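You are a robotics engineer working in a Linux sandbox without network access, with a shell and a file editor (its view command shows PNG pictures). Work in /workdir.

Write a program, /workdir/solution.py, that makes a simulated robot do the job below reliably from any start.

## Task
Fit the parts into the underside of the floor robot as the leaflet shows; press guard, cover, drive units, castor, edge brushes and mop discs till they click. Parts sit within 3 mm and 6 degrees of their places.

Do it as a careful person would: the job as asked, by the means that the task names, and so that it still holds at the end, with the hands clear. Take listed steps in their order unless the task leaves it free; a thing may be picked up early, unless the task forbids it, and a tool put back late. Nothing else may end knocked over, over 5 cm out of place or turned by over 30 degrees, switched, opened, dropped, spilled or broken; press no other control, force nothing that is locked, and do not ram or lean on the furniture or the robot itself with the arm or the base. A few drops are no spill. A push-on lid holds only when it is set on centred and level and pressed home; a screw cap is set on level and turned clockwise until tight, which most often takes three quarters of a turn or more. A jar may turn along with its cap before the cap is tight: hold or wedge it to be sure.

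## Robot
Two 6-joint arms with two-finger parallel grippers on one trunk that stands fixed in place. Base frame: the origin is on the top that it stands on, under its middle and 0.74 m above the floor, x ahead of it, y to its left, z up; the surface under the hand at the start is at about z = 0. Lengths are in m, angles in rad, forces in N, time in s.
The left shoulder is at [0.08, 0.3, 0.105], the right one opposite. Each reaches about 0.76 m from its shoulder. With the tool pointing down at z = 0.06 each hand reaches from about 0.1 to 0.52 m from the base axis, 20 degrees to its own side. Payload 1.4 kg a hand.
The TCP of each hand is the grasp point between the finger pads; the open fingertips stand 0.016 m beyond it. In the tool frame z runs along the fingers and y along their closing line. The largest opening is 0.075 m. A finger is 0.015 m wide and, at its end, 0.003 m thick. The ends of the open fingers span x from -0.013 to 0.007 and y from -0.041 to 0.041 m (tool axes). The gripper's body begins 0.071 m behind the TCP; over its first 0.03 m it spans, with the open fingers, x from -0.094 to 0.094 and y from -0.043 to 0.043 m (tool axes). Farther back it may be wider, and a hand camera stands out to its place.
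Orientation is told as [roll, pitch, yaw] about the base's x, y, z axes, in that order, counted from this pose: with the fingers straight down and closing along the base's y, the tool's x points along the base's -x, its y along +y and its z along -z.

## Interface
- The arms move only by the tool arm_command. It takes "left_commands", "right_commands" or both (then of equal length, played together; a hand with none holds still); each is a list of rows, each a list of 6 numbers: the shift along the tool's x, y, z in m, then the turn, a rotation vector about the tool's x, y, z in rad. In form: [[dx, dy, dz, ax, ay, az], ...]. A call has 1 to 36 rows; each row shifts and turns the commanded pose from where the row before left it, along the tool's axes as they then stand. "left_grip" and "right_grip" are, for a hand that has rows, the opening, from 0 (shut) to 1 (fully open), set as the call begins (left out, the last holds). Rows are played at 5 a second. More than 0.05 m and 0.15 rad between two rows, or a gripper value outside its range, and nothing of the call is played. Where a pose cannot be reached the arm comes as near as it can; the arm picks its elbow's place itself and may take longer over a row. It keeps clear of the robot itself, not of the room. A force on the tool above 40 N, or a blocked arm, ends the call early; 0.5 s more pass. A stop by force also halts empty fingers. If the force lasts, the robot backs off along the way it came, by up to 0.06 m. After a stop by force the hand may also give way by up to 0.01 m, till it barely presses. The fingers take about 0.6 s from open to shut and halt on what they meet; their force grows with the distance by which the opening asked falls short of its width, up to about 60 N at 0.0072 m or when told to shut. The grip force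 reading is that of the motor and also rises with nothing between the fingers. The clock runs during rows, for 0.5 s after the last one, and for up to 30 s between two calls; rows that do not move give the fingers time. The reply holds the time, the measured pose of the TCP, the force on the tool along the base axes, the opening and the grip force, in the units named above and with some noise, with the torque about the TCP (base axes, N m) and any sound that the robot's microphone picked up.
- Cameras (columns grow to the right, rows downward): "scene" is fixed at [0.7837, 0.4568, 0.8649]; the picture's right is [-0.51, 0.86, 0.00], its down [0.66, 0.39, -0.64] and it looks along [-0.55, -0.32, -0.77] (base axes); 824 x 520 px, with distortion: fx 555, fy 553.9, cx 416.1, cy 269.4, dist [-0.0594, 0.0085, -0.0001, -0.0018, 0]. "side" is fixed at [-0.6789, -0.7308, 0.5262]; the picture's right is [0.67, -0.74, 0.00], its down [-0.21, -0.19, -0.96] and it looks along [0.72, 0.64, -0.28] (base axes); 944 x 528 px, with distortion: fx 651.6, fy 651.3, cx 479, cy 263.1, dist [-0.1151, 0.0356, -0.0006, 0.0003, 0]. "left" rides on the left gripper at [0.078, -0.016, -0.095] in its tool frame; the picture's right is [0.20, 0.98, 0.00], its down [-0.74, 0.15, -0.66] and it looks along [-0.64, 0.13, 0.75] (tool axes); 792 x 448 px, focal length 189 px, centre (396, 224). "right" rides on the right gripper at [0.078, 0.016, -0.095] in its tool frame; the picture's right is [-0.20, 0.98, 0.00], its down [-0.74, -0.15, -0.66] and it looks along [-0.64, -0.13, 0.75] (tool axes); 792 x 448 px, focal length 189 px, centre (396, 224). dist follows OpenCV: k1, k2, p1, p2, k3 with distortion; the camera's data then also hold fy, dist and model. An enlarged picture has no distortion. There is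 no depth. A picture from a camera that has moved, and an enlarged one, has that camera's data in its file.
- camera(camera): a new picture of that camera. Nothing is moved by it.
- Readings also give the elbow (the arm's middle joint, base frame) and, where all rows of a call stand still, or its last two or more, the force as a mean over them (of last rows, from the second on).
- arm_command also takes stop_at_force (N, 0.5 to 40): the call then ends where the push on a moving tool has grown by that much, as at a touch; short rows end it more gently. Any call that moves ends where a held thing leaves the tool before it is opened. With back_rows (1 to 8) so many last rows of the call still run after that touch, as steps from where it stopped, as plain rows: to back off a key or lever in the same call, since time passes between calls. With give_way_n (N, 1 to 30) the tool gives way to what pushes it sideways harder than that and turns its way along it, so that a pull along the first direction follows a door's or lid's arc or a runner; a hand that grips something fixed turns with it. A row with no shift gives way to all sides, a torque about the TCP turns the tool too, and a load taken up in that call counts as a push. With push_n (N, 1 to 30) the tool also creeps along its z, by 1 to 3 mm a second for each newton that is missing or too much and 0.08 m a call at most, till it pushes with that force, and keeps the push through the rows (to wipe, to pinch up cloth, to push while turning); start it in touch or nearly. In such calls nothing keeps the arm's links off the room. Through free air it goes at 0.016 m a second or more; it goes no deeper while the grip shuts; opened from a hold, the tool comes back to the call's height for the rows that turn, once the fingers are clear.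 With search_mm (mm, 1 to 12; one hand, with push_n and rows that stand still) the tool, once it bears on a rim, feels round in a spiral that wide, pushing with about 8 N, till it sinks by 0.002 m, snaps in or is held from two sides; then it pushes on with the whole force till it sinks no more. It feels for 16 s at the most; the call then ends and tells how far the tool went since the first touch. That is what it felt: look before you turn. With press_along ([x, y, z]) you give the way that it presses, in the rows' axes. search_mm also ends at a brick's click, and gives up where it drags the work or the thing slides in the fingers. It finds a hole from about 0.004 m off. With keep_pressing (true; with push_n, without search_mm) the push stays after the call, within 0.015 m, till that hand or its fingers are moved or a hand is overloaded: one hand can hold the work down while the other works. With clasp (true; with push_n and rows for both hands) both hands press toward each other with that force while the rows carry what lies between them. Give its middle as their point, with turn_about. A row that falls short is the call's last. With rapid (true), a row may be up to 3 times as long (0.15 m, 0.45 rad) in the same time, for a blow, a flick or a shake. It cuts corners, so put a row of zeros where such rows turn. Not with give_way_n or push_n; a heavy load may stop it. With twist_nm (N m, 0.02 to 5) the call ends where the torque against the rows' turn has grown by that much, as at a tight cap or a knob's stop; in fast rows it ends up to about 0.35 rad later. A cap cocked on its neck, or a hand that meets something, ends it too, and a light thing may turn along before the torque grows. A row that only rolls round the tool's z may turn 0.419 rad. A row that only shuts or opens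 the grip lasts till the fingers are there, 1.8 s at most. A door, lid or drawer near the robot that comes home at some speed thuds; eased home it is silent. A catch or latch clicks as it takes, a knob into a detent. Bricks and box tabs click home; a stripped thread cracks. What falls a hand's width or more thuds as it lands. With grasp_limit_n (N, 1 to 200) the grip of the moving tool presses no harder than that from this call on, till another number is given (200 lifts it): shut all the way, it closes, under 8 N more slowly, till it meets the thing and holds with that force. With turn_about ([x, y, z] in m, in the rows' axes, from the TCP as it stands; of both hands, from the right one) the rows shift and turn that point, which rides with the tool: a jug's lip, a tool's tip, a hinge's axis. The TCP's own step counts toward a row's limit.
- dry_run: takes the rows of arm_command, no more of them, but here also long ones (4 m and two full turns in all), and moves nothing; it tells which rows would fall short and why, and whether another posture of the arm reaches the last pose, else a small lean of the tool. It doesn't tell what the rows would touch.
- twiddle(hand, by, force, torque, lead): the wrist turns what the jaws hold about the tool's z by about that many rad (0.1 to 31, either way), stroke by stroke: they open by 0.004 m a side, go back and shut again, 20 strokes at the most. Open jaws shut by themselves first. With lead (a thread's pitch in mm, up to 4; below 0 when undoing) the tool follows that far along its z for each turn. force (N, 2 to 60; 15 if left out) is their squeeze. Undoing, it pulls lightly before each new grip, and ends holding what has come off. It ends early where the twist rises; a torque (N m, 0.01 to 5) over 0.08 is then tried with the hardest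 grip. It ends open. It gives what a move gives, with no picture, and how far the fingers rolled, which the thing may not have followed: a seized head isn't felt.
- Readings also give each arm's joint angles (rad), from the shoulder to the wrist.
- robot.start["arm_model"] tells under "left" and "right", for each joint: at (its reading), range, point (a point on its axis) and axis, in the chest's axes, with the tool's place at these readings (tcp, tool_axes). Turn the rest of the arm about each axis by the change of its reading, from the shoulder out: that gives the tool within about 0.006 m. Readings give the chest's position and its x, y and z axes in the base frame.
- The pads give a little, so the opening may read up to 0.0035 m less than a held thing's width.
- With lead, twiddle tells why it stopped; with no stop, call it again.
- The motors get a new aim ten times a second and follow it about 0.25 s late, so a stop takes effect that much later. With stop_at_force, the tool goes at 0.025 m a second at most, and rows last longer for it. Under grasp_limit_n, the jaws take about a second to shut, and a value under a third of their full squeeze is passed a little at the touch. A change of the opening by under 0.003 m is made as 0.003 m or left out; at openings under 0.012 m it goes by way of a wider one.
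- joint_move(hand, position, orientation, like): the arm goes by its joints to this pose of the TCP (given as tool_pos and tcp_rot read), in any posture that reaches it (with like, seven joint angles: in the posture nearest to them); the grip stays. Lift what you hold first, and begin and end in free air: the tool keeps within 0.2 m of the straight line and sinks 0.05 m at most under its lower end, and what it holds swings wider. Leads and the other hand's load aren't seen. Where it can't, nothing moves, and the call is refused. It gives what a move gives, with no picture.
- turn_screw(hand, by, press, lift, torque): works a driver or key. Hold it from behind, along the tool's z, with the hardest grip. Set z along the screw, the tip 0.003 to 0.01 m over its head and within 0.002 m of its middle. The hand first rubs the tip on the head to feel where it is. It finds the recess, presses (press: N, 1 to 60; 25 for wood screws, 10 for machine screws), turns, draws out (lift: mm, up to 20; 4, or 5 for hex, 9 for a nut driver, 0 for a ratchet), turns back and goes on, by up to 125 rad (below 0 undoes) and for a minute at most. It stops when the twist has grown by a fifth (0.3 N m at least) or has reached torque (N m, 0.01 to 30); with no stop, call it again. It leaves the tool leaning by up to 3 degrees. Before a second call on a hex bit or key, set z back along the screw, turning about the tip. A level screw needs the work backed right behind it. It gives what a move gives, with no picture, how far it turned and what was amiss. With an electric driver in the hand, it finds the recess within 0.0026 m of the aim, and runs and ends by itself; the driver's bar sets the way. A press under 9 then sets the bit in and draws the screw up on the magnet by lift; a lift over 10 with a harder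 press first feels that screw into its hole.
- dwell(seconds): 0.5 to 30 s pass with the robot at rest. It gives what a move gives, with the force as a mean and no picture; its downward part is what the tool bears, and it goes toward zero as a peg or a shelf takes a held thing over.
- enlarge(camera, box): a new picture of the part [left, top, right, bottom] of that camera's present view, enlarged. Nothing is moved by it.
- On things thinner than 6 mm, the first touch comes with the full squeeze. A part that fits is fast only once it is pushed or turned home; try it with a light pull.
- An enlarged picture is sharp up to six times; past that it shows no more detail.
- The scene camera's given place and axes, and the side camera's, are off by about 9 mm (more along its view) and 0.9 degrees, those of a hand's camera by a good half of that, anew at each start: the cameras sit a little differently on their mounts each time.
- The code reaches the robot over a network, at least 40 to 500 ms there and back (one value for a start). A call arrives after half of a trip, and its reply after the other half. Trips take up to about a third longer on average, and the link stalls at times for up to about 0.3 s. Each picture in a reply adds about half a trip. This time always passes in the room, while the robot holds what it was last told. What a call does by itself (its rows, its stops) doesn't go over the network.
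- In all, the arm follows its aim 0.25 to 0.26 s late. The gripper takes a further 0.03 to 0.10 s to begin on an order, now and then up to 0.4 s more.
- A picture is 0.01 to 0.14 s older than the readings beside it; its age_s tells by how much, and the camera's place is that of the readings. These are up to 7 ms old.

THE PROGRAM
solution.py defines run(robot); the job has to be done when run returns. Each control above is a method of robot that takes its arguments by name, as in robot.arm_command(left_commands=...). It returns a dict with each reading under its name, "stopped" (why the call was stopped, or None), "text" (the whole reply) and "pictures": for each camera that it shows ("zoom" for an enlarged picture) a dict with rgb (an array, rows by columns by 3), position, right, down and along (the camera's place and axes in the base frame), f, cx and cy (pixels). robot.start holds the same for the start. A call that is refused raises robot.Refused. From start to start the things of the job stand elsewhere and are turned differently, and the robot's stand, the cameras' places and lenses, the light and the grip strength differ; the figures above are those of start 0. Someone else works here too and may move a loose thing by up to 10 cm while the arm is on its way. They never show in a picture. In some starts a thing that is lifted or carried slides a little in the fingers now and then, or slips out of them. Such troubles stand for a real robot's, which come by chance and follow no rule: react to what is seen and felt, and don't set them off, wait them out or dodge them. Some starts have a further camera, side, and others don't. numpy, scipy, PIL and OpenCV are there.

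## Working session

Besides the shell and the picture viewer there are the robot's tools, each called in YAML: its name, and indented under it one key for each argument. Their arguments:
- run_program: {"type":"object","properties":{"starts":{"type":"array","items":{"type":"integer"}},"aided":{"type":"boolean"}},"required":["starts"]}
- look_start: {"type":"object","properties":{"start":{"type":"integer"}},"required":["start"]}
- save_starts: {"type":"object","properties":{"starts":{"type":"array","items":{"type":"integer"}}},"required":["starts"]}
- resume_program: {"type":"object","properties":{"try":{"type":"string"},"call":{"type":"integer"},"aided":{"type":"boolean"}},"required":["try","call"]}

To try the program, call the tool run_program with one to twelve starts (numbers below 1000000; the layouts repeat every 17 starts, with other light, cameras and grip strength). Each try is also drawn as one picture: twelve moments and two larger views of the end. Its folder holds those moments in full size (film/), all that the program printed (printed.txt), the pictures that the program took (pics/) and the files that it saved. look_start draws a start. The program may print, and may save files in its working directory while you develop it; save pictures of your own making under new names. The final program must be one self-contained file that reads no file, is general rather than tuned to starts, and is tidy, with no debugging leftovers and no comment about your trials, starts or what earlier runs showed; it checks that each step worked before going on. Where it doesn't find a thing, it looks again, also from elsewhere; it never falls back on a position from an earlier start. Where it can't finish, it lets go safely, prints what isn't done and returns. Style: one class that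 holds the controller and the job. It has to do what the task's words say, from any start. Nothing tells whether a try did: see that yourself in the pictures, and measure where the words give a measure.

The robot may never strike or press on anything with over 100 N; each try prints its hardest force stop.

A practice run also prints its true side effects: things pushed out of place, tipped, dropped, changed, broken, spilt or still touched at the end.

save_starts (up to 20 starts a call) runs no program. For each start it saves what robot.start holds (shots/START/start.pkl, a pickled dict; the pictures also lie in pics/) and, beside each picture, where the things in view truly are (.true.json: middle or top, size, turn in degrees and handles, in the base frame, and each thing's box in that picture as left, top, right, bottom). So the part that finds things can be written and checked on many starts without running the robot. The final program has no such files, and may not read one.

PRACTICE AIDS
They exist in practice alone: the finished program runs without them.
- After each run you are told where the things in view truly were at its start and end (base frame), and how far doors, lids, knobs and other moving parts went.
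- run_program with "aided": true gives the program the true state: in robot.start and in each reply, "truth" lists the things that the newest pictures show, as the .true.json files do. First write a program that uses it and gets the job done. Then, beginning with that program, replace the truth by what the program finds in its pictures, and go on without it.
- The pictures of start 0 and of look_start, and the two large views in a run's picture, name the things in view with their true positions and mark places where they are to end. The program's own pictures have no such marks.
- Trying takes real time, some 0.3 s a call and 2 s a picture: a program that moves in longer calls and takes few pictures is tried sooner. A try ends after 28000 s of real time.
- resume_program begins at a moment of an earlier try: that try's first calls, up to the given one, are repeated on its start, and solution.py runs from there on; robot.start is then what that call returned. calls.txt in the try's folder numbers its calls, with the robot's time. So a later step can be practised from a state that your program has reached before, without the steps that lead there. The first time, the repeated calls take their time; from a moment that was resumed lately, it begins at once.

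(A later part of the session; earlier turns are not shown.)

```bash
cd /workdir; cat dev/src/j_plan.py dev/src/k_job.py
```

```text
    # -------------------------------------------------------- planning

    def rested(self, part, slant=0.14):
        """The pose of a loose part, put right by what it lies on unless it slants more than that."""
        model, place = part.kind.model, part.pose
        levels = self.ground(carry(place, part.kind.corners))
        if np.ptp(levels) == 0:
            up = place[:3, :3] @ unit(place[2, :3] * (np.abs(place[2, :3]) > slant))
            place = nudge(place, np.r_[0, 0, 0, cross(up, Z_AXIS)], model.centre)
        sinks = carry(place, model.corners)[:, 2].min() - levels
        sink = sinks[np.abs(sinks).argmin()]
        return raised(place, -sink) if abs(sink) < 7 * MM else part.pose

    def stands(self, part):
        """Free level places where the part can be set down to be taken anew."""
        kind = part.kind
        stances = resting(kind, np.eye(4), np.arange(0, 2 * np.pi / kind.turns - 0.01, np.pi / 9))
        if tilt_of(part.pose) > 0.8:
            stances = np.vstack([stances, *(resting(kind, side, np.arange(12) * np.pi / 6) for side in kind.tipped)])
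        spots = np.array(list(product(np.arange(0.12, 0.49, 0.03), np.arange(-0.48, 0.49, 0.04), [0])))
        places = (pose(position=spots)[:, None] @ stances).reshape(-1, 4, 4)
        beyond = (np.abs(carry(inverse(self.board), carry(places, kind.corners))[..., :2]) - BOARD_HALF).max(-1)
        on_board = beyond.max(1) < -8 * MM
        places[on_board, 2, 3] += BOARD_HEIGHT
        places = places[on_board | (beyond.min(1) > 15 * MM) & (np.abs(places[:, 1, 3]) < 0.38)]
        things = [body for body in self.obstacles(without=part) if body.half[0] < 0.3]
        corners = carry(places, np.vstack([kind.corners, (kind.corners + kind.model.centre) / 2]))
        corners[..., 2] = 20 * MM
        return places[clearances(corners, 0.0, things).min(1) >= 20 * MM]

    def hold_costs(self, arm, tools, spare):
        """How awkward these tool poses are; infinite where they leave the joints less than spare."""
        costs = np.full(tools.shape[:-2], np.inf)
        likely = (tools[..., 2, 2] < -0.5) & (norm(carry(tools, WRIST) - [0.06, 0.3 * arm.side, 0.105]) < 0.61)
        if likely.any():
            tools = tools[likely]
            slack = np.minimum(*(solve(arm, raised(tools, height))[1] for height in (0, HOVER)))
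            slack -= np.broadcast_to(spare, costs.shape)[likely]
            lean = np.arccos(-np.clip(tools[:, 2, 2], -1, 1))
            strain = 0.4 * np.exp(-np.abs(slack) / 0.06) + 0.6 * np.exp(-np.abs(slack) / 0.025)
            costs[likely] = np.where(slack > 0, 1.2 * lean ** 2 + strain, np.inf)
            for tool in (tool for hand, tool in self.mishaps if hand is arm):
                costs[likely] += 0.7 * np.exp(-np.sum(((tools - tool) * [2.5, 2.5, 2.5, 30]) ** 2, (1, 2)))
        return costs

    def cramp(self, arm, tools, openings, bulks, wanted=2.0):
        """What the lack of room costs at tool poses and on the way up; infinite where the hand does not fit.

        openings: the least and the widest for each pose. wanted: the room (mm) that the fingers should have.
        """
        q = solve(arm, pose(position=np.multiply.outer([0, 0, 0.4, 1], HOVER * upward(tools))) @ tools)[0]
        bulks = bulks + arm_bulks(self.other(arm), self.other(arm).rest)
        balls = arm_balls(arm, q, np.reshape(openings, (2, -1))[[0, 1, 1, 0]])
        gaps = clearances(*balls, bulks, 16 * MM).min(0) / MM
        fingers, body = (part.min(-1) for part in np.split(gaps, [2 * len(FINGER_BALLS)], -1))
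        crowding = np.maximum(0.0, 16 - body_gap(arm, q[[0, -1]]).min(0) / MM)
        costs = 0.3 * np.maximum(0.0, wanted - fingers) + 0.05 * (16 - body)
        costs += 0.012 * crowding ** 2 + np.maximum(0.0, crowding - 15)
        lack = np.maximum(0.0, -np.minimum(fingers + 1, body - 4))
        return np.where(lack < 4, costs + lack + np.minimum(lack, 1.0), np.inf)

    def last_resorts(self, part):
        """The best few rough grips that an arm can take on the part as it lies."""
        rough, out = rough_grips(part.kind, part.pose[2, :3]), []
        tools = part.pose @ rough.poses
        for arm in self.arms:
            costs = self.hold_costs(arm, tools, 0.04) + rough.costs
            for width in np.unique(rough.widths[np.isfinite(costs)]):
                best = np.flatnonzero(np.isfinite(costs) & (rough.widths == width))
                best = best[np.argsort(costs[best])[:2500]]
                wide = min(width + 24 * MM, FULL_OPENING)
                extra = np.maximum(self.cramp(arm, tools[best], (width, width), self.obstacles(without=part), 5.0),
                                   self.cramp(arm, tools[best], (wide, wide), self.obstacles(), 5.0))
                for k in np.argsort(costs[best] + extra)[:min(3, np.isfinite(extra).sum())]:
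                    cost = rough.costs[best[k]] + extra[k]
                    out.append(grip_of(rough.poses[best[k]], width, 12 * MM, cost, snug=rough.snug[best[k]]))
        return out

    def first_carry(self, part, seats, stands, grips, holder):
        """The first of the fewest, easiest carries that bring the part to one of the seats, if any."""
        kind, bulks = part.kind, self.obstacles(without=part)
        places = np.array([part.pose, *(raised(self.deck @ seat, kind.release) for seat in seats), *stands])
        seat_rows = np.arange(1, 1 + len(seats))
        holds = spins(kind)[:, None] @ np.array([grip.pose for grip in grips])
        spare = np.where(np.arange(len(places)) > len(seats), 0.08, 0.03)
        costs = np.concatenate([[self.hold_costs(arm, places[some, None, None] @ holds, spare[some, None, None])
                                 for arm in self.arms]
                                for some in np.array_split(np.arange(len(places)), len(places) // 200 + 1)], 1)
        costs += [grip.cost for grip in grips]
        costs[:, seat_rows] = np.where([grip.seats for grip in grips], 1.5 * costs[:, seat_rows], np.inf)
        openings = np.tile([(grip.width, grip.opening - 4 * MM) for grip in grips], (len(places), 1, 1))
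        openings[seat_rows, :, 1] = np.minimum(openings[seat_rows, :, 0] + 6 * MM, FULL_OPENING)
        checked, batch = np.zeros(costs.shape, bool), 40
        if holder is not None:
            costs[:, 0], checked[:, 0] = np.inf, True
            costs[int(holder is self.arms[1]), 0, 0, -1] = 0.0
        while True:
            (lain, held), (to_lie, to_hold) = carrying(costs, [0]), carrying(costs, seat_rows)
            totals = costs + 0.5 + np.minimum(lain + to_hold, held + to_lie)
            if np.isinf(totals.min()):
                return None
            if checked[totals < totals.min() + 1e-6].all():
                break
            for number, arm in enumerate(self.arms):
                fresh = np.flatnonzero(~checked[number] & (totals[number] < totals.min() + batch / 400))
                fresh = fresh[np.argsort(totals[number].flat[fresh])[:batch]]
                place, way, grip = np.unravel_index(fresh, costs.shape[1:])
                if len(fresh):
                    checked[number, place, way, grip] = True
                    costs[number, place, way, grip] += self.cramp(
                        arm, places[place] @ holds[way, grip], openings[place, grip].T, bulks)
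            batch = min(2 * batch, 2000)
        number, taken, grip = np.unravel_index((costs + to_hold)[:, 0].argmin(), costs[:, 0].shape)
        place, way = np.unravel_index((costs + to_lie)[number, :, :, grip].argmin(), costs.shape[1:3])
        return Record(part=part, arm=self.arms[number], grip=grips[grip], total=totals.min(),
                      start=part.pose @ spins(kind)[taken], way=spins(kind)[way], stand=places[place],
                      seat=seats[place - 1] if place in seat_rows else None)

    def plan(self, part, seats, holder, held):
        """The next carry of a part, if any: straight to a seat, else by way of a stand, else in a rough grip."""
        grips = part.kind.grips + list(held)
        move = self.first_carry(part, seats, (), grips, holder)
        if move is None or move.total > 2.3:
            stands = self.stands(part)
            move = self.first_carry(part, seats, stands, grips, holder)
            if holder is None and (move is None or move.total > 4.5):
                move = self.first_carry(part, seats, stands, grips + self.last_resorts(part), holder)
        return move

    def best_move(self, parts, seats, holder=None, held=()):
        """The easiest next carry of any of the parts."""
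        moves = [self.plan(part, seats, holder, held) for part in parts]
        return min(filter(None, moves), key=lambda move: move.total, default=None)

    def plan_press(self, part, seat):
        """The arm, its tool pose on the deck and the point of the tool that press on a part's top."""
        kind, options = part.kind, []
        turns = (seat @ spins(kind)[:, None] @ np.array([g.pose for g in kind.grips if g.seats])).reshape(-1, 4, 4)
        tips = np.outer(np.tanh(-turns[:, 2, 0] / 0.1), [5 * MM, 0, 0]) + [0, 0, 16 * MM]
        tools = pose(turns[:, :3, :3], carry(seat, [0, 0, kind.height])) @ pose(position=-tips)
        for arm in self.arms:
            slack = np.minimum(*(solve(arm, raised(self.deck @ tools, height))[1] for height in (0, HOVER)))
            costs = np.arccos(np.clip(-tools[:, 2, 2], -1, 1)) + np.exp(-slack / 0.08) + 0.2 * self.parked(arm)
            options += [(costs[k], arm, tools[k], tips[k]) for k in np.flatnonzero(slack > 0.02)]
        bulks = self.obstacles(without=part)
        for _, arm, tool, tip in sorted(options, key=lambda option: option[0]):
            if self.cramp(arm, self.deck @ tool[None], (kind.span, kind.span), bulks)[0] < 2:
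                return arm, tool, tip
        raise RuntimeError(f"no arm can press on the {kind.name}")

    # -------------------------------------------------------- parts in view

    def sight_part(self, arm, part, guesses, axes=np.eye(3), any_way=False):
        """Looks at a part and fits its model, from one guess (a pose and its sigmas) after another."""
        kind, best = part.kind, Record(pose=None, merit=0.0, edge=0.0)
        for start, sigmas in guesses:
            margin = 2.5 * max(sigmas[:3]) + 6 * MM
            corners = kind.corners + margin * np.sign(kind.corners - kind.model.centre)
            view = self.covered(self.look(arm, carry(start, corners)), part)
            view.blockers.append((self.deck_model.hulls, self.deck))
            keep = np.eye(6)
            keep[3:, 3:] -= 0.99 * kind.round * np.outer(start[:3, 2], start[:3, 2])
            covariance = keep @ np.linalg.inv(framed(axes, sigmas)) @ keep.T
            fits = [locate(kind.model, start, covariance, [view], coarse=False, blur=2),
                    locate(kind.model, start, covariance, [view])]
            likeliest = max(fits, key=lambda found: found.merit).pose
            fits += [verify(kind.model, other, view) for other in look_alikes(kind, likeliest) if any_way]
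            for found in fits:
                if found.edge > (0.56 if found.quality > SEEN else 0.88) and found.merit > 1.04 * best.merit:
                    best = found
            self.trace("part", view, kind.model, best if any(best is f for f in fits) else fits[1], start, [round(float(f.merit), 2) for f in fits])
            if best.edge > 0.85:
                break
        return best.pose

    def sight_loose(self, arm, part, doubt):
        tilt = 0.07 if self.uneven(part.kind, part.pose) else 0.025
        sigmas = doubt * np.array([4 * MM, 4 * MM, 2.5 * MM, tilt, tilt, 0.08])
        guesses = [(part.pose, sigmas), (self.rested(part, 0.35), sigmas * [3, 3, 1, 1, 1, 3]),
                   (part.pose, 2.5 * sigmas)]
        place = self.sight_part(arm, part, guesses, any_way=doubt >= 1)
        if place is None:
            self.lose(part, "is not where it was")
        part.pose = place

    def sight_held(self, arm, or_else=()):
        """Measures how the held part sits in the fingers."""
        part, tool = arm.part, true_tool(arm, arm.q)
        part.pose = tool @ arm.held
        guesses = [(part.pose, [2 * MM, 0.6 * MM, 2.5 * MM, 0.02, 0.06, 0.02]),
                   *((tool @ held, [3 * MM, 1.5 * MM, 3 * MM, 0.12, 0.1, 0.12]) for held in or_else),
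                   (part.pose, [6 * MM, MM, 6 * MM, 0.06, 0.25, 0.06])]
        place = self.sight_part(arm, part, guesses, tool[:3, :3]) if self.holds(arm) else None
        if place is None:
            raise RuntimeError(f"the {part.kind.name} is not held as it should be")
        part.pose, arm.held = place, inverse(tool) @ place

    def deck_here(self, arm):
        """The floor robot's pose as this arm's camera sees it from where it is."""
        view = self.covered(self.look(arm, carry(self.deck, circle(0.14))))
        found = locate(self.deck_model, self.deck, np.diag([3 * MM] * 3 + [0.015] * 3) ** 2, [view])
        self.trace("deck", view, self.deck_model, found, self.deck)
        if found.edge < 0.6:
            raise RuntimeError("the floor robot is not where it was")
        return found.pose

    def lose(self, part, why):
        part.last, part.pose = part.pose, None
        raise RuntimeError(f"the {part.kind.name} {why}")

    # -------------------------------------------------------- carrying

    def way_down(self, arm, part, grip):
        """The opening that best passes between a part and its neighbours, and the height from which they are near."""
        tool, heights = part.pose @ grip.pose, np.linspace(0, HOVER, 10)
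        q = solve(arm, pose(position=np.outer(heights, upward(tool))) @ tool)[0]
        centres = arm_balls(arm, q, grip.opening)[0][:, :2 * len(FINGER_BALLS)]
        gaps = np.min([distance(centres.reshape(-1, 3), body) for body in self.obstacles(without=part)], 0)
        gaps = (gaps.reshape(len(q), -1) - np.tile(FINGER_BALLS[:, 3], 2)).min(1)
        leeway = (grip.opening - grip.width) / 2
        leeway = min(leeway, max(4 * MM, (leeway + gaps.min()) / 2))
        return grip.width + 2 * leeway, heights[gaps < 9 * MM].max(initial=0.0) + 5 * MM

    def pick(self, move):
        """Takes the part up, unless a close look shows that it lies otherwise than was planned for."""
        part, arm, grip = move.part, move.arm, move.grip
        part.pose = move.start
        rise = upward(part.pose @ grip.pose)
        tips = carry(part.pose @ grip.pose, FINGERTIPS)
        above = (carry(part.pose, part.kind.corners) @ rise).max() - (tips @ rise).min()
        opening, clear = self.way_down(arm, part, grip)
        close, leeway = min(above, 22 * MM) + 4 * MM, (opening - grip.width) / 2

        def poised(height):
            return shift(*height * rise) @ part.pose @ grip.pose

        self.take_over(arm)
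        self.venture = arm, poised(0)
        self.travel(arm, solve(arm, poised(max(HOVER, above + 15 * MM, clear)))[0], opening)
        self.sight_loose(arm, part, 1.0)
        if norm(gap(move.start, part.pose, part.kind.model.centre) * [1, 1, 1, 0.05, 0.05, 0.05]) > 12 * MM:
            return False
        if clear > close:
            self.reach(arm, poised(clear), tolerance=1.5 * MM, tries=3)
        for _ in range(4):
            self.reach(arm, poised(close), tolerance=min(1.5 * MM, leeway / 3))
            if arm.push > TOUCH:
                self.lift(arm, 15 * MM)
            self.sight_loose(arm, part, 0.4)
            if abs((inverse(true_tool(arm, arm.q)) @ poised(close))[1, 3]) < leeway / 3:
                break
        self.glide(arm, part.pose @ grip.pose)
        self.settle(arm, part.pose @ grip.pose, tolerance=1.5 * MM, tries=1)
        if gap(part.pose @ grip.pose, true_tool(arm, arm.q))[:3] @ rise > 6 * MM:
            self.lift(arm, 25 * MM)
            raise RuntimeError(f"the fingers do not get around the {part.kind.name}")
        self.settle(arm, part.pose @ grip.pose, tolerance=1.5 * MM, tries=2)
        self.set_grip(arm, 0.0, grasp_limit_n=SQUEEZE)
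        off = inverse(part.pose @ grip.pose) @ true_tool(arm, arm.q)
        off = pose(rot(rotvec(off[:3, :3]) * Y_AXIS), off[:3, 3] * [1, 0, 1])
        arm.part, arm.width, arm.held = part, grip.width, inverse(grip.snug @ off)
        arm.origin, part.clicked, part.presses = part.pose, False, 0
        if self.holds(arm):
            self.glide(arm, raised(true_tool(arm, arm.q), HOVER), lead=1.4)
        self.sight_held(arm, [inverse(grip.pose @ off)])
        return True

    def let_go(self, arm):
        if arm.push > TOUCH:
            self.relax(arm)
        arm.part.pose = true_tool(arm, arm.q) @ arm.held
        self.set_grip(arm, arm.opening + 9 * MM)
        arm.part = None
        self.lift(arm)

    def holds(self, arm):
        return arm.opening > arm.width - 5 * MM

    def set_down(self, arm, place):
        part = arm.part
        self.venture = arm, place @ inverse(arm.held)
        self.travel(arm, solve(arm, raised(place, 25 * MM) @ inverse(arm.held))[0])
        with suppress(RuntimeError):
            self.sight_held(arm)
        if not self.holds(arm):
            raise RuntimeError(f"the {part.kind.name} has slipped out of the fingers")
        self.reach(arm, raised(place, 3 * MM) @ inverse(arm.held), tolerance=2 * MM, tries=3)
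        foot = carry(true_tool(arm, arm.q) @ arm.held, part.kind.corners)[:, 2].min()
        if arm.push < TOUCH:
            depth = foot - carry(place, part.kind.corners)[:, 2].min() + 3 * MM
            self.dip(arm, depth, carry(arm.held, part.kind.model.centre))
        self.let_go(arm)
        part.pose = place
        part.pose = self.rested(part, 0.6)

    # -------------------------------------------------------- fitting

    def align(self, arm, seat, height, tolerance=0.9 * MM):
        """Brings the held part to a height over its seat and returns the seat as seen from there."""
        kind = arm.part.kind
        weights = [1, 1, 0.4, 0.02, 0.02, 0 if kind.round else kind.model.radius]
        for attempt in range(4):
            self.sight_held(arm)
            seen = self.deck_here(arm) @ seat
            miss = gap(arm.part.pose, raised(seen, height))
            self.trace("miss", miss)
            if attempt == 3 or self.clicked or norm(miss * weights) < tolerance * (1 + 0.4 * attempt):
                return seen
            self.reach(arm, raised(seen, height) @ inverse(arm.held),
                       tolerance=tolerance, pivot=arm.held[:3, 3], tries=4)

    def insert(self, arm, seat):
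        """Lowers the held part into its seat as far as the fingers allow, and lets go."""
        part, kind = arm.part, arm.part.kind
        self.venture = arm, self.deck @ seat @ inverse(arm.held)
        self.travel(arm, solve(arm, raised(self.deck @ seat, kind.mouth + 22 * MM) @ inverse(arm.held))[0])
        self.clicked = False
        for aside in np.vstack([np.zeros((2, 3)), circle(1.3 * MM, sides=3)]):
            seen = self.align(arm, shift(*aside) @ seat, kind.mouth + 3 * MM)
            release = max(0.0, 2.5 * MM - carry(seat @ inverse(arm.held), FINGERTIPS)[:, 2].min())
            foot = arm.held[:3, 3]

            def height():
                return carry(true_tool(arm, arm.q), foot)[2] - seen[2, 3]

            def entered():
                return self.clicked or height() < max(kind.mouth - 4.5 * MM, release + 4.5 * MM)

            if not entered():
                self.dip(arm, height() - kind.mouth + 5.5 * MM, foot)
            self.trace("dipped", gap(raised(seen, kind.mouth), true_tool(arm, arm.q) @ arm.held))
            if entered() or self.bear_down(arm, foot, (3, 6, 9), entered):
                self.glide(arm, raised(seen, release - MM) @ inverse(arm.held), 3 * MM)
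                self.trace("down", gap(raised(seen, release), true_tool(arm, arm.q) @ arm.held))
                if self.clicked or height() < release + 7.5 * MM:
                    if kind.clicks and release < 2 * MM:
                        self.bear_down(arm, foot, PRESSES[:-2], lambda: self.clicked)
                    part.clicked = self.clicked
                    return self.let_go(arm)
            self.glide(arm, raised(seen, kind.mouth + 8 * MM) @ inverse(arm.held))
        raise RuntimeError(f"the {kind.name} does not go in")

    def press_home(self, part, seat):
        """Presses on the top of a part that lies in its seat with the fingertips."""
        kind = part.kind
        part.presses += 1
        arm, tool, tip = self.plan_press(part, seat)
        self.take_over(arm)
        self.travel(arm, solve(arm, raised(self.deck @ tool, 30 * MM))[0], kind.span)
        top = self.deck_here(arm) @ tool
        proud = max(0.0, carry(inverse(self.deck @ seat) @ part.pose, kind.model.corners)[:, 2].max() - kind.height)
        self.reach(arm, raised(top, proud + 4 * MM), tolerance=1.2 * MM, pivot=tip)
        self.clicked = False
        self.dip(arm, proud + 6 * MM, tip)
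        self.bear_down(arm, tip, PRESSES if kind.clicks else PRESSES[:2], lambda: self.clicked)
        part.clicked |= self.clicked
        self.lift(arm, 35 * MM)
        self.set_grip(arm, FULL_OPENING)
        return arm

    def check_seat(self, arm, part, seat):
        """Measures how a part lies in its seat and marks it as fitted if it is home."""
        kind = part.kind
        deck = self.deck_here(arm)
        place = self.sight_part(arm, part, [
            (raised(deck @ seat, height), [1.5 * MM, 1.5 * MM, 2 * MM + height / 3] + [0.02 + 4 * height] * 2 + [0.02])
            for height in (0.0, kind.mouth)])
        if place is None and not part.clicked:
            self.lose(part, "is not in its place")
        part.pose = self.deck @ (seat if place is None else inverse(deck) @ place)
        miss = gap(self.deck @ seat, part.pose, kind.model.centre)
        self.trace("seated", miss)
        in_place = norm(miss[:3]) < 2.3 * MM and norm(miss[3:5]) < 0.07
        if part.clicked or (in_place and (not kind.clicks or part.presses > 1)):
            part.seat, part.pose = seat, self.deck @ seat

    def deliver(self, move, seats):
        """Brings the held part to a seat or a stand, planning anew if it is not held as was meant."""
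        part, arm = move.part, move.arm
        grip = grip_of(inverse(arm.held), move.grip.width)
        slid = norm(gap(move.grip.pose, grip.pose, PINCH * Z_AXIS) * [1, 1, 1, 0.05, 0.05, 0.05])
        target = move.stand @ move.way
        if slid > 6 * MM or np.isinf(self.hold_costs(arm, target @ grip.pose[None], 0.01)[0]):
            grip.seats = move.grip.seats and slid < 15 * MM
            anew = self.best_move([part], seats, arm, [grip])
            if anew is None and move.seat is not None:
                raise RuntimeError(f"the {part.kind.name} is held askew")
            if anew is None:
                askew = target @ move.grip.snug @ arm.held
                feet = [carry(place, part.kind.corners)[:, 2].min() for place in (target, askew)]
                self.set_down(arm, raised(askew, feet[0] - feet[1]))
                part.last, part.pose = part.pose, None
                return
            move = anew
            self.trace("move", move)
        if move.seat is None:
            self.set_down(arm, move.stand @ move.way)
        else:
            self.insert(arm, move.seat @ move.way)
            self.check_seat(arm, part, move.seat @ move.way)

    def advance(self, kind):
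        """Takes the next step toward fitting a part of this kind."""
        loose = [part for part in self.parts if part.kind is kind and part.seat is None]
        taken = [part.seat[:3, 3] for part in self.parts if part.kind is kind and part.seat is not None]
        seats = [seat for seat in kind.seats if all(norm(seat[:3, 3] - spot) > MM for spot in taken)]
        for part, seat in product(loose, seats):
            relative = inverse(self.deck @ seat) @ part.pose
            way = spins(kind)[np.argmin(norm(gap(spins(kind), relative)[:, 3:]))]
            miss = gap(way, relative, kind.model.centre)
            sunk = miss[2] < kind.mouth - 2 * MM and norm(miss[:2]) < 3 * MM + 0.15 * (kind.mouth - miss[2])
            if sunk and norm(miss[3:]) < (0.25 if kind.clicks else 0.09) and part.presses < 2:
                return self.check_seat(self.press_home(part, seat @ way), part, seat @ way)
        for part in loose:
            part.pose = self.rested(part)
        move = self.best_move(loose, seats)
        if move is None:
            self.lose(loose[0], "cannot be brought to its place as it lies")
        self.trace("move", move)
        if self.pick(move):
            self.deliver(move, seats)

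    # -------------------------------------------------------- the job

    def free_hand(self, arm):
        """Puts back what the hand still holds and lifts the hand clear."""
        part = arm.part
        if part is not None:
            self.set_grip(arm, 0.0)
            part.pose = true_tool(arm, arm.q) @ arm.held
            if arm.opening > 8 * MM and norm(gap(part.pose, arm.origin)[:3]) > 8 * MM:
                arm.width = arm.opening
                if self.room(arm, arm.q, self.obstacles(arm, part)) < 8 * MM:
                    self.lift(arm, 30 * MM)
                self.set_down(arm, arm.origin)
            else:
                self.let_go(arm)
            part.last, part.pose = part.pose, None
        elif self.room(arm, arm.q, self.obstacles(arm)) < 10 * MM:
            self.lift(arm)

    def recover(self):
        """Frees the hands and makes sure of where the floor robot is."""
        for arm in self.arms:
            self.free_hand(arm)
        arm = min(self.arms, key=lambda arm: abs(self.deck[1, 3] - 0.3 * arm.side) + 0.2 * self.parked(arm))
        try:
            self.view_from_elsewhere(arm, carry(self.deck, circle(0.11, sides=12)), 0.25, [])
            self.deck_here(arm)
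        except RuntimeError:
            self.find_floor_robot()

    def fit_all(self, kind):
        troubled, self.mishaps = False, []
        for _ in range(10 + 20 * len(kind.seats)):
            if all(part.seat is not None for part in self.parts if part.kind is kind):
                return
            self.venture = None
            try:
                if troubled:
                    self.recover()
                troubled = False
                if any(part.pose is None for part in self.parts):
                    self.trace("checkpoint")
                    self.search()
                    self.trace("checkpoint")
                self.advance(kind)
            except RuntimeError as trouble:
                print(f"Trying again: {trouble}.")
                self.trace("TROUBLE", trouble)
                troubled = True
                if self.venture:
                    self.mishaps += [self.venture] * (1 + 2 * self.venture[0].adrift)
            self.trace("checkpoint")
        raise RuntimeError(f"the {kind.name} could not be fitted")

    def withdraw(self):
        for arm in sorted(self.arms, key=lambda arm: -norm(arm.q - arm.rest)):
            for _ in range(2):
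                with suppress(RuntimeError, self.robot.Refused):
                    self.free_hand(arm)
                    self.travel(arm, arm.rest)
                    break

    def run(self):
        try:
            self.prepare()
            for kind in self.kinds:
                self.fit_all(kind)
        except (RuntimeError, LookupError, self.robot.Refused) as trouble:
            print(f"Stopping: {trouble}.")
        self.withdraw()
        undone = [part.kind.name for part in self.parts if part.seat is None]
        print("Not fitted: " + ", ".join(undone) + "." if undone else "All parts are fitted.")

    def trace(self, *args):
        pass
```

```bash
cd /workdir; cat dev/src/g_control.py dev/src/h_look.py
```

```text
# ---------------------------------------------------------------- the controller and the job

FRICTION = np.array([5.0, 13.0, 17.0, 11.0, 13.0, 12.0]) * 1e-3
STIFFNESS = np.array([80.0, 80.0, 80.0, 10.0, 10.0, 10.0])
SQUEEZE, TOUCH = 45.0, 8.0
HOVER = 45 * MM
FINGERTIPS = np.array([(-6, 0, 16), (6, 0, 16)]) * MM
PRESSES = (8, 12, 16, 20, 24, 28, 32, 36)
SEEN, SURE, TRUSTED = 0.3, 0.56, 0.66


class Assembler:
    """Drives both arms and fits the parts. A step that fails raises RuntimeError."""

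    def __init__(self, robot):
        self.robot = robot
        self.kinds = part_kinds()
        self.deck_model = deck_shape()
        self.deck = self.board = self.leaflet = None
        self.stand = np.eye(4)
        self.parts = [Record(kind=kind, pose=None, last=None, seat=None, clicked=False, presses=0)
                      for kind in self.kinds for _ in kind.seats]
        self.clicked = False
        self.venture, self.mishaps = None, []
        self.random = np.random.default_rng(1)
        self.arms = [self.make_arm(name, side) for name, side in (("left", 1.0), ("right", -1.0))]

    # -------------------------------------------------------- moving

    def make_arm(self, name, side):
        start = self.robot.start
        arm = Record(name=name, side=side, errors=np.zeros(len(ERROR_SIGMAS)), covariance=np.diag(ERROR_SIGMAS ** 2),
                     sightings=[], balance=None, part=None, held=None, width=0.0, origin=None,
                     adrift=True, stopped=None, balks=0)
        self.read(arm, start)
        arm.aim = arm.q
        arm.given_mount = inverse(links(side, arm.q)[-1]) @ camera_pose(start["pictures"][name])
        arm.rest = np.array([-0.85, -0.35, 1.6, 1.25, np.pi / 2, 0.0])
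        q = self.random.uniform([-1.7, -0.9, 0.6, -0.2, 0.7, -1.9], [1.7, 1.2, 2.5, 1.45, 2.45, 1.9], (12000, 6))
        tools = links(side, q)[-1]
        q = q[(tools[:, 2, 2] < -0.55) & (tools[:, 2, 3] > 0.1) & (tools[:, 2, 3] < 0.3)]
        arm.postures = q[body_gap(arm, q) > 15 * MM]
        return arm

    def read(self, arm, reply):
        turn = Rotation.from_euler("xyz", reply[arm.name + "_tcp_rot"]).as_matrix()
        arm.q = joint_angles(arm.side, pose(turn @ TOOL_DOWN, reply[arm.name + "_tool_pos"]))[0]
        arm.opening = reply[arm.name + "_opening"]
        arm.push = reply[arm.name + "_wrist_force"][2]
        self.listen(reply)

    def listen(self, reply):
        heard = reply["text"].lower().partition("heard:")[2]
        self.clicked |= "snap" in heard or "click" in heard

    def play(self, arm, aims, opening=None, **options):
        """Commands the joints through the aims, one a row. False if the arm was stopped or fell short."""
        aims = np.clip(np.atleast_2d(aims), *within_limits(0.035 * (arm.balks % 4)))
        if opening is not None:
            options[arm.name + "_grip"] = float(np.clip(opening / FULL_OPENING, 0, 1))
        while True:
            steps = np.diff(np.vstack([arm.aim, aims]), axis=0)
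            rows = rows_through(links(arm.side, arm.aim)[-1], links(arm.side, aims)[-1])
            long = np.flatnonzero((norm(rows[:, :3]) > 0.048) | (norm(rows[:, 3:]) > 0.145))
            if not len(long):
                break
            aims = np.insert(aims, long, aims[long] - steps[long] / 2, axis=0)
        for first in range(0, len(rows), 36):
            reply = self.robot.arm_command(**{arm.name + "_commands": rows[first:first + 36].tolist()}, **options)
            self.read(arm, reply)
            arm.aim, arm.stopped = aims[:first + 36][-1], reply["stopped"]
            if arm.stopped or "out of reach" in reply["text"]:
                arm.aim, arm.adrift = arm.q, True
                arm.balks += "at its end" in reply["text"]
                return False
        arm.balks = 0
        return True

    def anchor(self, arm):
        """Makes the commanded pose known again after a call that changed it by itself."""
        tool = links(arm.side, arm.q)[-1]
        angles = Rotation.from_matrix(tool[:3, :3] @ TOOL_DOWN).as_euler("xyz")
        try:
            reply = self.robot.joint_move(hand=arm.name, position=tool[:3, 3].tolist(), orientation=angles.tolist(),
                                          like=np.insert(arm.q, 2, 0.0).tolist())
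        except self.robot.Refused:
            return
        arm.aim, arm.adrift = arm.q, bool(reply["stopped"])
        self.read(arm, reply)

    def set_grip(self, arm, opening, **options):
        self.play(arm, np.tile(arm.aim, (4, 1)), opening, **options)

    def glide(self, arm, tool, step=6 * MM, lead=1.0):
        """Moves in a straight line, each joint's aim leading it by its friction."""
        start = true_tool(arm, arm.q)
        way = gap(start, tool)
        count = int(max(norm(way[:3]) / step, norm(way[3:]) / (8 * step))) + 2
        shares = np.sin(np.arange(count + 1) / count * np.pi / 2) ** 2
        path = solve(arm, nudge(start, np.outer(shares, way)))[0]
        rates = np.diff(path, axis=0) / np.diff(shares)[:, None]
        aims = path[1:] + lead * FRICTION * np.sign(rates) * (np.abs(rates) > 0.002)
        return self.play(arm, np.vstack([aims, aims[-1]]))

    def settle(self, arm, tool, tolerance=0.9 * MM, tries=5, pivot=np.zeros(3)):
        """Works off what is left of a move with those joints that are worth breaking loose."""
        subsets = np.array(list(product((0.0, 1.0), repeat=6)))
        weights = np.r_[1, 1, 0.7, 0.08, 0.08, 0.08]
        for attempt in range(tries + 1):
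            now = true_tool(arm, arm.q)
            miss = gap(now, tool, pivot) * weights
            if norm(miss) < tolerance or attempt == tries or arm.push > TOUCH:
                break
            effect = gap(now, true_tool(arm, arm.q + 1e-6 * np.eye(6)), pivot).T * weights[:, None] / 1e-6
            usable = effect.T * subsets[..., None]
            moves = (np.linalg.inv(usable @ np.swapaxes(usable, 1, 2) + 0.015 ** 2 * np.eye(6)) @ usable) @ miss
            scatter = np.maximum(0.0015 + 0.02 * np.abs(moves), 0.005 - np.abs(moves)) * subsets * norm(effect.T)
            move = moves[np.argmin(norm(miss - moves @ effect.T) ** 2 + norm(scatter) ** 2)]
            if not move.any():
                break
            way, lead = np.sign(move), arm.aim - arm.q
            loose = way * np.clip(lead * way, FRICTION, 2 * FRICTION + 0.01)
            aim = arm.q + np.where(way != 0, move + loose, 0.6 * lead)
            self.play(arm, [(arm.aim + aim) / 2, aim, aim])
        return norm(miss)

    def reach(self, arm, tool, **options):
        self.glide(arm, tool)
        return self.settle(arm, tool, **options)

    def lift(self, arm, height=HOVER):
        tool = true_tool(arm, arm.q)
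        self.glide(arm, shift(*height * upward(tool)) @ tool, lead=1.4)

    def levers(self, arm, point):
        """How a point of the tool rises with each joint."""
        return gap(true_tool(arm, arm.q), true_tool(arm, arm.q + 1e-6 * np.eye(6)), point)[:, 2] / 1e-6

    def dip(self, arm, depth, point):
        """Sinks a little by the shoulder alone, which hardly moves the tool sideways."""
        turns = np.linspace(0, -depth / self.levers(arm, point)[1], 5) + FRICTION[1]
        self.play(arm, (arm.q + arm.aim) / 2 * (np.arange(6) != 1) + np.outer(arm.q[1] + turns, np.arange(6) == 1))

    def bear_down(self, arm, point, forces, until):
        """Presses straight down with a point of the tool, by growing forces, until a condition holds."""
        base, levers = arm.q, self.levers(arm, point)
        for force in forces:
            aim = base - levers * force / STIFFNESS - FRICTION * np.tanh(levers / 0.03)
            if until() or not self.play(arm, [(arm.aim + aim) / 2, aim, aim]) or arm.push > 36:
                break
        done = until()
        self.relax(arm)
        return done

    def relax(self, arm):
        self.play(arm, np.linspace(arm.aim, arm.q, 4)[1:])

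    # -------------------------------------------------------- keeping clear

    def obstacles(self, arm=None, without=None):
        bulks = placed(STAND_BULKS, self.stand)
        if self.deck is not None:
            bulks += placed(DECK_BULKS, self.deck)
        if self.board is None:
            bulks.append(bulk(1000, 3000, 0, 400, x=1020))
        else:
            bulks += placed([bulk(780, 320, 0, 12)], self.board)
            bulks += placed([bulk(424, 292, -130, 0, y=145)], self.leaflet @ LEANING)
        for part in self.parts:
            if part is not without and part.pose is not None:
                bulks += placed(part.kind.bulks, part.pose)
        if arm and any(part.pose is None for part in self.parts):
            bulks.append(bulk(3000, 3000, 0, 90 if self.deck is None else 65))
        if arm:
            bulks += arm_bulks(self.other(arm), self.other(arm).q)
        return bulks

    def parked(self, arm):
        return norm(arm.q - arm.rest) < 0.15

    def other(self, arm):
        return self.arms[arm is self.arms[0]]

    def room(self, arm, q, bulks):
        """The least gap between the arm, with what it holds, and anything else."""
        load = () if arm.part is None else np.pad(carry(arm.held, arm.part.kind.corners), ((0, 0), (0, 1)))
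        return clearances(*arm_balls(arm, q, arm.opening, load), bulks).min(-1)

    def waypoints(self, arm, ends):
        """Postures above and around both ends of a way, and some high ones between them."""
        steps = self.random.normal(np.r_[0.07 * Z_AXIS, 0, 0, 0], [0.035] * 3 + [0.2] * 3, (24, 6))
        steps[:3] = np.outer((0.03, 0.07, 0.12), np.r_[Z_AXIS, 0, 0, 0])
        near = solve(arm, nudge(true_tool(arm, ends)[:, None], steps))[0].reshape(-1, 6)
        high = arm.postures[links(arm.side, arm.postures)[-1][:, 2, 3] > 0.2]
        detours = high[np.argsort(norm(high - ends[0]) + norm(high - ends[1]))[:60:5]]
        return np.vstack([np.clip(near, *within_limits(0.05)), detours])

    def route(self, arm, goal):
        """Joint angles to pass through on a short way to goal that keeps well clear of everything."""
        bulks, ends = self.obstacles(arm, arm.part), np.array([arm.q, goal])
        spots, allowed = true_tool(arm, ends)[:, :3, 3], self.room(arm, ends, bulks) - 3 * MM

        def tolls(q):
            away, room = norm(true_tool(arm, q)[:, None, :3, 3] - spots), self.room(arm, q, bulks)
            wanted = np.minimum((allowed + 0.25 * away).min(1), 24 * MM)
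            least = np.minimum((allowed + 0.02 * away).min(1), 6 * MM)
            crowding = np.maximum(wanted - room, 0) + np.maximum(wanted - 8 * MM - body_gap(arm, q), 0)
            return np.where(room < least, np.inf, 0.2 * crowding / MM)

        nodes = np.vstack([ends, self.waypoints(arm, ends)])
        lengths = norm((nodes[:, None] - nodes) * [2, 2, 2, 1, 1, 0.5]) + 0.15
        costs, checked = lengths + np.maximum.outer(*[tolls(nodes)] * 2), np.eye(len(nodes), dtype=bool)
        for left in range(250, -1, -1):
            following = dijkstra(np.where(checked | bool(left), costs, np.inf), indices=1, return_predecessors=True)[1]
            if following[0] < 0:
                break
            path = [0]
            while path[-1] != 1:
                path.append(following[path[-1]])
            legs = [(a, b) for a, b in zip(path, path[1:]) if not checked[a, b]]
            if not legs:
                return nodes[path[1:]]
            for a, b in legs:
                q = np.linspace(nodes[a], nodes[b], 4 + int(norm(nodes[b] - nodes[a]) / 0.05))
                costs[a, b] = costs[b, a] = lengths[a, b] + tolls(q).max()
                checked[a, b] = checked[b, a] = True
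        raise RuntimeError(f"the {arm.name} arm has no free way")

    def sweep(self, arm, goal):
        """Turns the joints smoothly to these angles. False if the arm fell short of them."""
        if arm.adrift and self.room(arm, arm.q, self.obstacles(arm, arm.part)) > 8 * MM:
            self.anchor(arm)
        tools = links(arm.side, np.linspace(arm.q, goal, 9))[-1]
        steps = gap(tools[:-1], tools[1:])
        count = int(8 * max(norm(steps[:, :3]).max() / 0.028, norm(steps[:, 3:]).max() / 0.085)) + 2
        shares = np.sin(np.r_[1:count + 1, count] / count * np.pi / 2) ** 2
        lead = 0.8 * FRICTION * np.tanh((goal - arm.q) / 0.01)
        self.play(arm, arm.q + np.outer(shares, goal - arm.q) + lead)
        if arm.stopped:
            raise RuntimeError(f"the {arm.name} arm was stopped on its way")
        lag = np.abs(arm.q - goal).max()
        arm.adrift |= lag > 0.035
        return lag < 0.08

    def travel(self, arm, goal, opening=None):
        """Goes by a free way to these joint angles."""
        goal = np.clip(goal, *JOINT_LIMITS)
        if not any(all(self.sweep(arm, node) for node in self.route(arm, goal)) for _ in range(3)):
            raise RuntimeError(f"the {arm.name} arm does not get where it should")
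        if opening is not None and abs(opening - arm.opening) > 2 * MM:
            self.set_grip(arm, opening)

    def take_over(self, arm):
        """Sends the other arm out of the way."""
        other = self.other(arm)
        if not self.parked(other):
            self.travel(other, other.rest)
        other.adrift = True

    # -------------------------------------------------------- looking

    def look(self, arm, points):
        """The hand camera's enlarged view of the points."""
        given, place = self.robot.start["pictures"][arm.name], true_camera(arm, arm.q)
        local = carry(inverse(place), points)
        spots = local[:, :2] / np.maximum(local[:, 2:], 0.02) * given["f"] + [given["cx"], given["cy"]]
        size = np.array(given["rgb"].shape[1::-1], float)
        low, high = np.clip(spots.min(0), 0, size), np.clip(spots.max(0), 0, size)
        extent = size * np.clip(((high - low) / size).max(), 0.18, 1.0)
        corner = np.clip((low + high - extent) / 2, 0, size - extent)
        reply = self.robot.enlarge(camera=arm.name, box=np.r_[corner, corner + extent].round().astype(int).tolist())
        self.listen(reply)
        picture = reply["pictures"]["zoom"]
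        if arm.balance is None:
            arm.balance = board_tint([picture, given])
        if arm.balance is None:
            raise RuntimeError(f"the {arm.name} camera does not show the board")
        return make_view(picture, place, [(hand_shape(arm.opening).hulls, true_tool(arm, arm.q))], arm.balance)

    def covered(self, view, without=None):
        """The same view with the known parts, but for one, as things that block the sight."""
        parts = [(p.kind.model.hulls, p.pose) for p in self.parts if p is not without and p.pose is not None]
        return altered(view, blockers=view.blockers + parts)

    def viewpoints(self, arm, points, best_distance, unlike):
        """The best free posture, if any, unlike those given, from which the camera sees the points."""
        q = arm.postures
        tools = true_tool(arm, q)
        cameras = tools @ mount(arm)
        local = carry(inverse(cameras), points)
        slopes = local[..., :2] / np.maximum(local[..., 2:], 0.01)
        seen = (np.abs(slopes[..., 0]) < 1.5) & (np.abs(slopes[..., 1]) < 1.1)
        in_tool = carry(inverse(tools), points)
        seen &= ~hidden(in_tool.reshape(-1, 3), mount(arm)[:3, 3], hand_shape(arm.opening).hulls).reshape(seen.shape)
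        sight = cameras[:, :3, 3] - points.mean(0)
        cost = (4 * (1 - seen.mean(1)) + 2 * np.abs(np.log(norm(sight) / best_distance))
                + 2.5 * (1 - unit(sight)[:, 2]) + 0.3 * norm(slopes.mean(1)))
        cost += 2 * sum(np.exp(-(norm((q - other) * [2, 2, 2, 1.5, 1.5, 0.7]) / 1.2) ** 2) for other in unlike)
        order = np.argsort(cost)[:400]
        order = order[seen[order].mean(1) >= 0.6]
        return q[order[self.room(arm, q[order], self.obstacles(arm)) > 28 * MM][:1]] if len(order) else []

    # -------------------------------------------------------- the floor robot and the arms' errors

    def view_from_elsewhere(self, arm, points, distance, unlike):
        """A view of the points from a posture unlike those given, to which it is added."""
        self.take_over(arm)
        for q in self.viewpoints(arm, points, distance, unlike):
            unlike.append(q)
            self.travel(arm, q, FULL_OPENING)
            return self.look(arm, (points[:, None] + circle(0.045, sides=8)).reshape(-1, 3))
        raise RuntimeError(f"the {arm.name} camera cannot get a view there")

    def search_deck(self, arm, view, spots):
        """The best fit of the floor robot to a view: first of its round outline, then at every yaw."""
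        disc, fits, grid = disc_shape(), [Record(quality=0.0)], np.diag([5 * MM] * 2 + [0] * 4) ** 2
        discs = [anneal(disc, start, self.deck_doubt(arm, start[:3, 3]) + grid, [view], 5)
                 for start, _ in prospects(disc, np.eye(4)[None], spots, [view], 10 * MM, 6)]
        for best in sorted(discs, key=lambda found: -found.score)[:2]:
            turned = best.pose @ spin(np.radians(np.arange(0, 360, 4)))
            scores = rate_edges(self.deck_model, best.pose, turned, [view], 3 * MM)
            peaks = np.flatnonzero((scores >= np.roll(scores, 1)) & (scores >= np.roll(scores, -1)))
            fits += [locate(self.deck_model, turned[k], np.diag([8 * MM] * 3 + [0.03, 0.03, 0.05]) ** 2, [view])
                     for k in peaks[np.argsort(-scores[peaks])[:3]]]
        return max(fits, key=lambda found: found.quality)

    def deck_doubt(self, arm, middle):
        """The covariance of where the floor robot seems to be, for what is unknown of the arm's errors."""
        jacobian = camera_jacobian(arm, arm.q, middle)
        return 2 * jacobian @ arm.covariance @ jacobian.T + np.diag([1.5 * MM] * 3 + [0.006] * 3) ** 2

    def find_floor_robot(self):
        area = np.array(list(product(np.arange(0.15, 0.56, 0.01), np.arange(-0.42, 0.43, 0.01), [DECK_HEIGHT])))
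        tried = {arm.name: [] for arm in self.arms}
        for arm in 4 * self.arms[::1 if self.deck is None or self.deck[1, 3] > 0 else -1]:
            spots = area[area[:, 1] * arm.side > -0.1]
            with suppress(RuntimeError):
                view = self.view_from_elsewhere(arm, spots[::47], 0.35, tried[arm.name])
                found = self.search_deck(arm, view, spots)
                self.trace("robot", view, self.deck_model, found, getattr(found, "pose", None))
                if found.quality > 0.45 and found.count > 120:
                    return self.move_deck(found.pose)
        raise RuntimeError("the floor robot was not found")

    def move_deck(self, place):
        """Takes note of where the floor robot is, with all that lies in it."""
        place = level(place, DECK_HEIGHT)
        for part in self.parts:
            if part.pose is not None and norm(part.pose[:2, 3] - self.deck[:2, 3]) < 0.135 and part.pose[2, 3] > 0.04:
                part.pose = place @ inverse(self.deck) @ part.pose
        self.deck = place

    def find_board(self):
        """Finds the board under the floor robot and the leaflet behind it."""
        model, tried, views = board_shape(), [], []
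        half = np.array(list(product((-0.16, 0, 0.18), (0.1, 0.25, 0.4), [-0.06])))
        for _ in range(3):
            for arm in self.arms[::-1]:
                points = self.deck[:3, 3] + half * [1, arm.side, 1]
                with suppress(RuntimeError):
                    views.append(self.view_from_elsewhere(arm, points, 0.38, tried))
                    views[-1].blockers.append((self.deck_model.hulls, self.deck))
            turned = shift(*self.deck[:2, 3]) @ spin(np.radians(np.arange(-180, 0, 3)))
            start = turned[np.argmax([rate_colours(model, place, place[None], views) for place in turned])]
            board = locate(model, start, np.diag([0.03, 0.03, 0.001, 0.003, 0.003, 0.05]) ** 2, views)
            behind = level(board.pose, 0) @ shift(y=0.174)
            doubt = np.linalg.inv(framed(behind[:3, :3], [0.02, 0.008, 0.002, 0.01, 0.005, 0.025]))
            leaflet = locate(leaflet_shape(), behind, doubt, views)
            for view in views: self.trace("board", view, model, board, start); self.trace("leaflet", view, leaflet_shape(), leaflet, behind)
            if board.support > 0.3 and leaflet.support > 0.25:
                break
        self.board, self.leaflet = level(board.pose, 0), level(leaflet.pose, 0)

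    def sight_deck(self, arm):
        """Looks at the floor robot and, if it is made out, learns the arm's errors from that."""
        covariance = self.deck_doubt(arm, carry(self.deck, self.deck_model.centre))
        margin = 2 * np.sqrt(np.trace(covariance[:3, :3]))
        view = self.look(arm, carry(self.deck, circle(0.145 + margin)))
        found = locate(self.deck_model, self.deck, covariance, [view])
        if found.quality < 0.5 and margin > 0.02:
            found = self.search_deck(arm, view, self.deck[:3, 3] + np.mgrid[-8:9, -8:9, 0:1].reshape(3, -1).T * 0.01)
        if found.quality < 0.45 or found.count < 120:
            return False
        camera = self.deck @ inverse(found.pose) @ view.pose
        lever = np.eye(6)
        lever[:3, 3:] = cross(camera[:3, 3] - carry(self.deck, self.deck_model.centre), np.eye(3))
        lever[:3, 3:] = -lever[:3, 3:].T
        scatter = lever @ np.linalg.inv(found.information) @ lever.T * 4 + np.diag([0.6 * MM] * 3 + [0.0025] * 3) ** 2
        arm.sightings.append(Record(q=arm.q, camera=camera, weight=np.linalg.cholesky(np.linalg.inv(scatter)).T))
        calibrate(arm)
        return True

    def learn_arm(self, arm, wanted=9):
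        self.take_over(arm)
        points = carry(self.deck, np.vstack([circle(0.12, sides=12), circle(0.06, sides=6)]))
        tried = []
        while len(arm.sightings) < wanted and len(tried) < 2 * wanted:
            for q in self.viewpoints(arm, points, 0.25, tried):
                self.travel(arm, q, FULL_OPENING)
                self.sight_deck(arm)
            tried.append(arm.q)
        if len(arm.sightings) < 4:
            raise RuntimeError(f"the {arm.name} camera does not make out the floor robot")

    def prepare(self):
        for arm in self.arms:
            self.anchor(arm)
            self.play(arm, arm.q + np.outer(np.linspace(0.25, 1, 4), [0, -0.25, 0.1, -0.1, 0, 0]))
            self.travel(arm, arm.rest)
        self.find_floor_robot()
        for arm in sorted(self.arms, key=lambda arm: -norm(arm.q - arm.rest)):
            self.learn_arm(arm)
        left, right = (arm.errors[6:8] for arm in self.arms)
        self.stand = shift(0.06) @ shift(*(left + right) / 2) @ spin((right[0] - left[0]) / 0.6) @ shift(-0.06)
        self.find_board()
```

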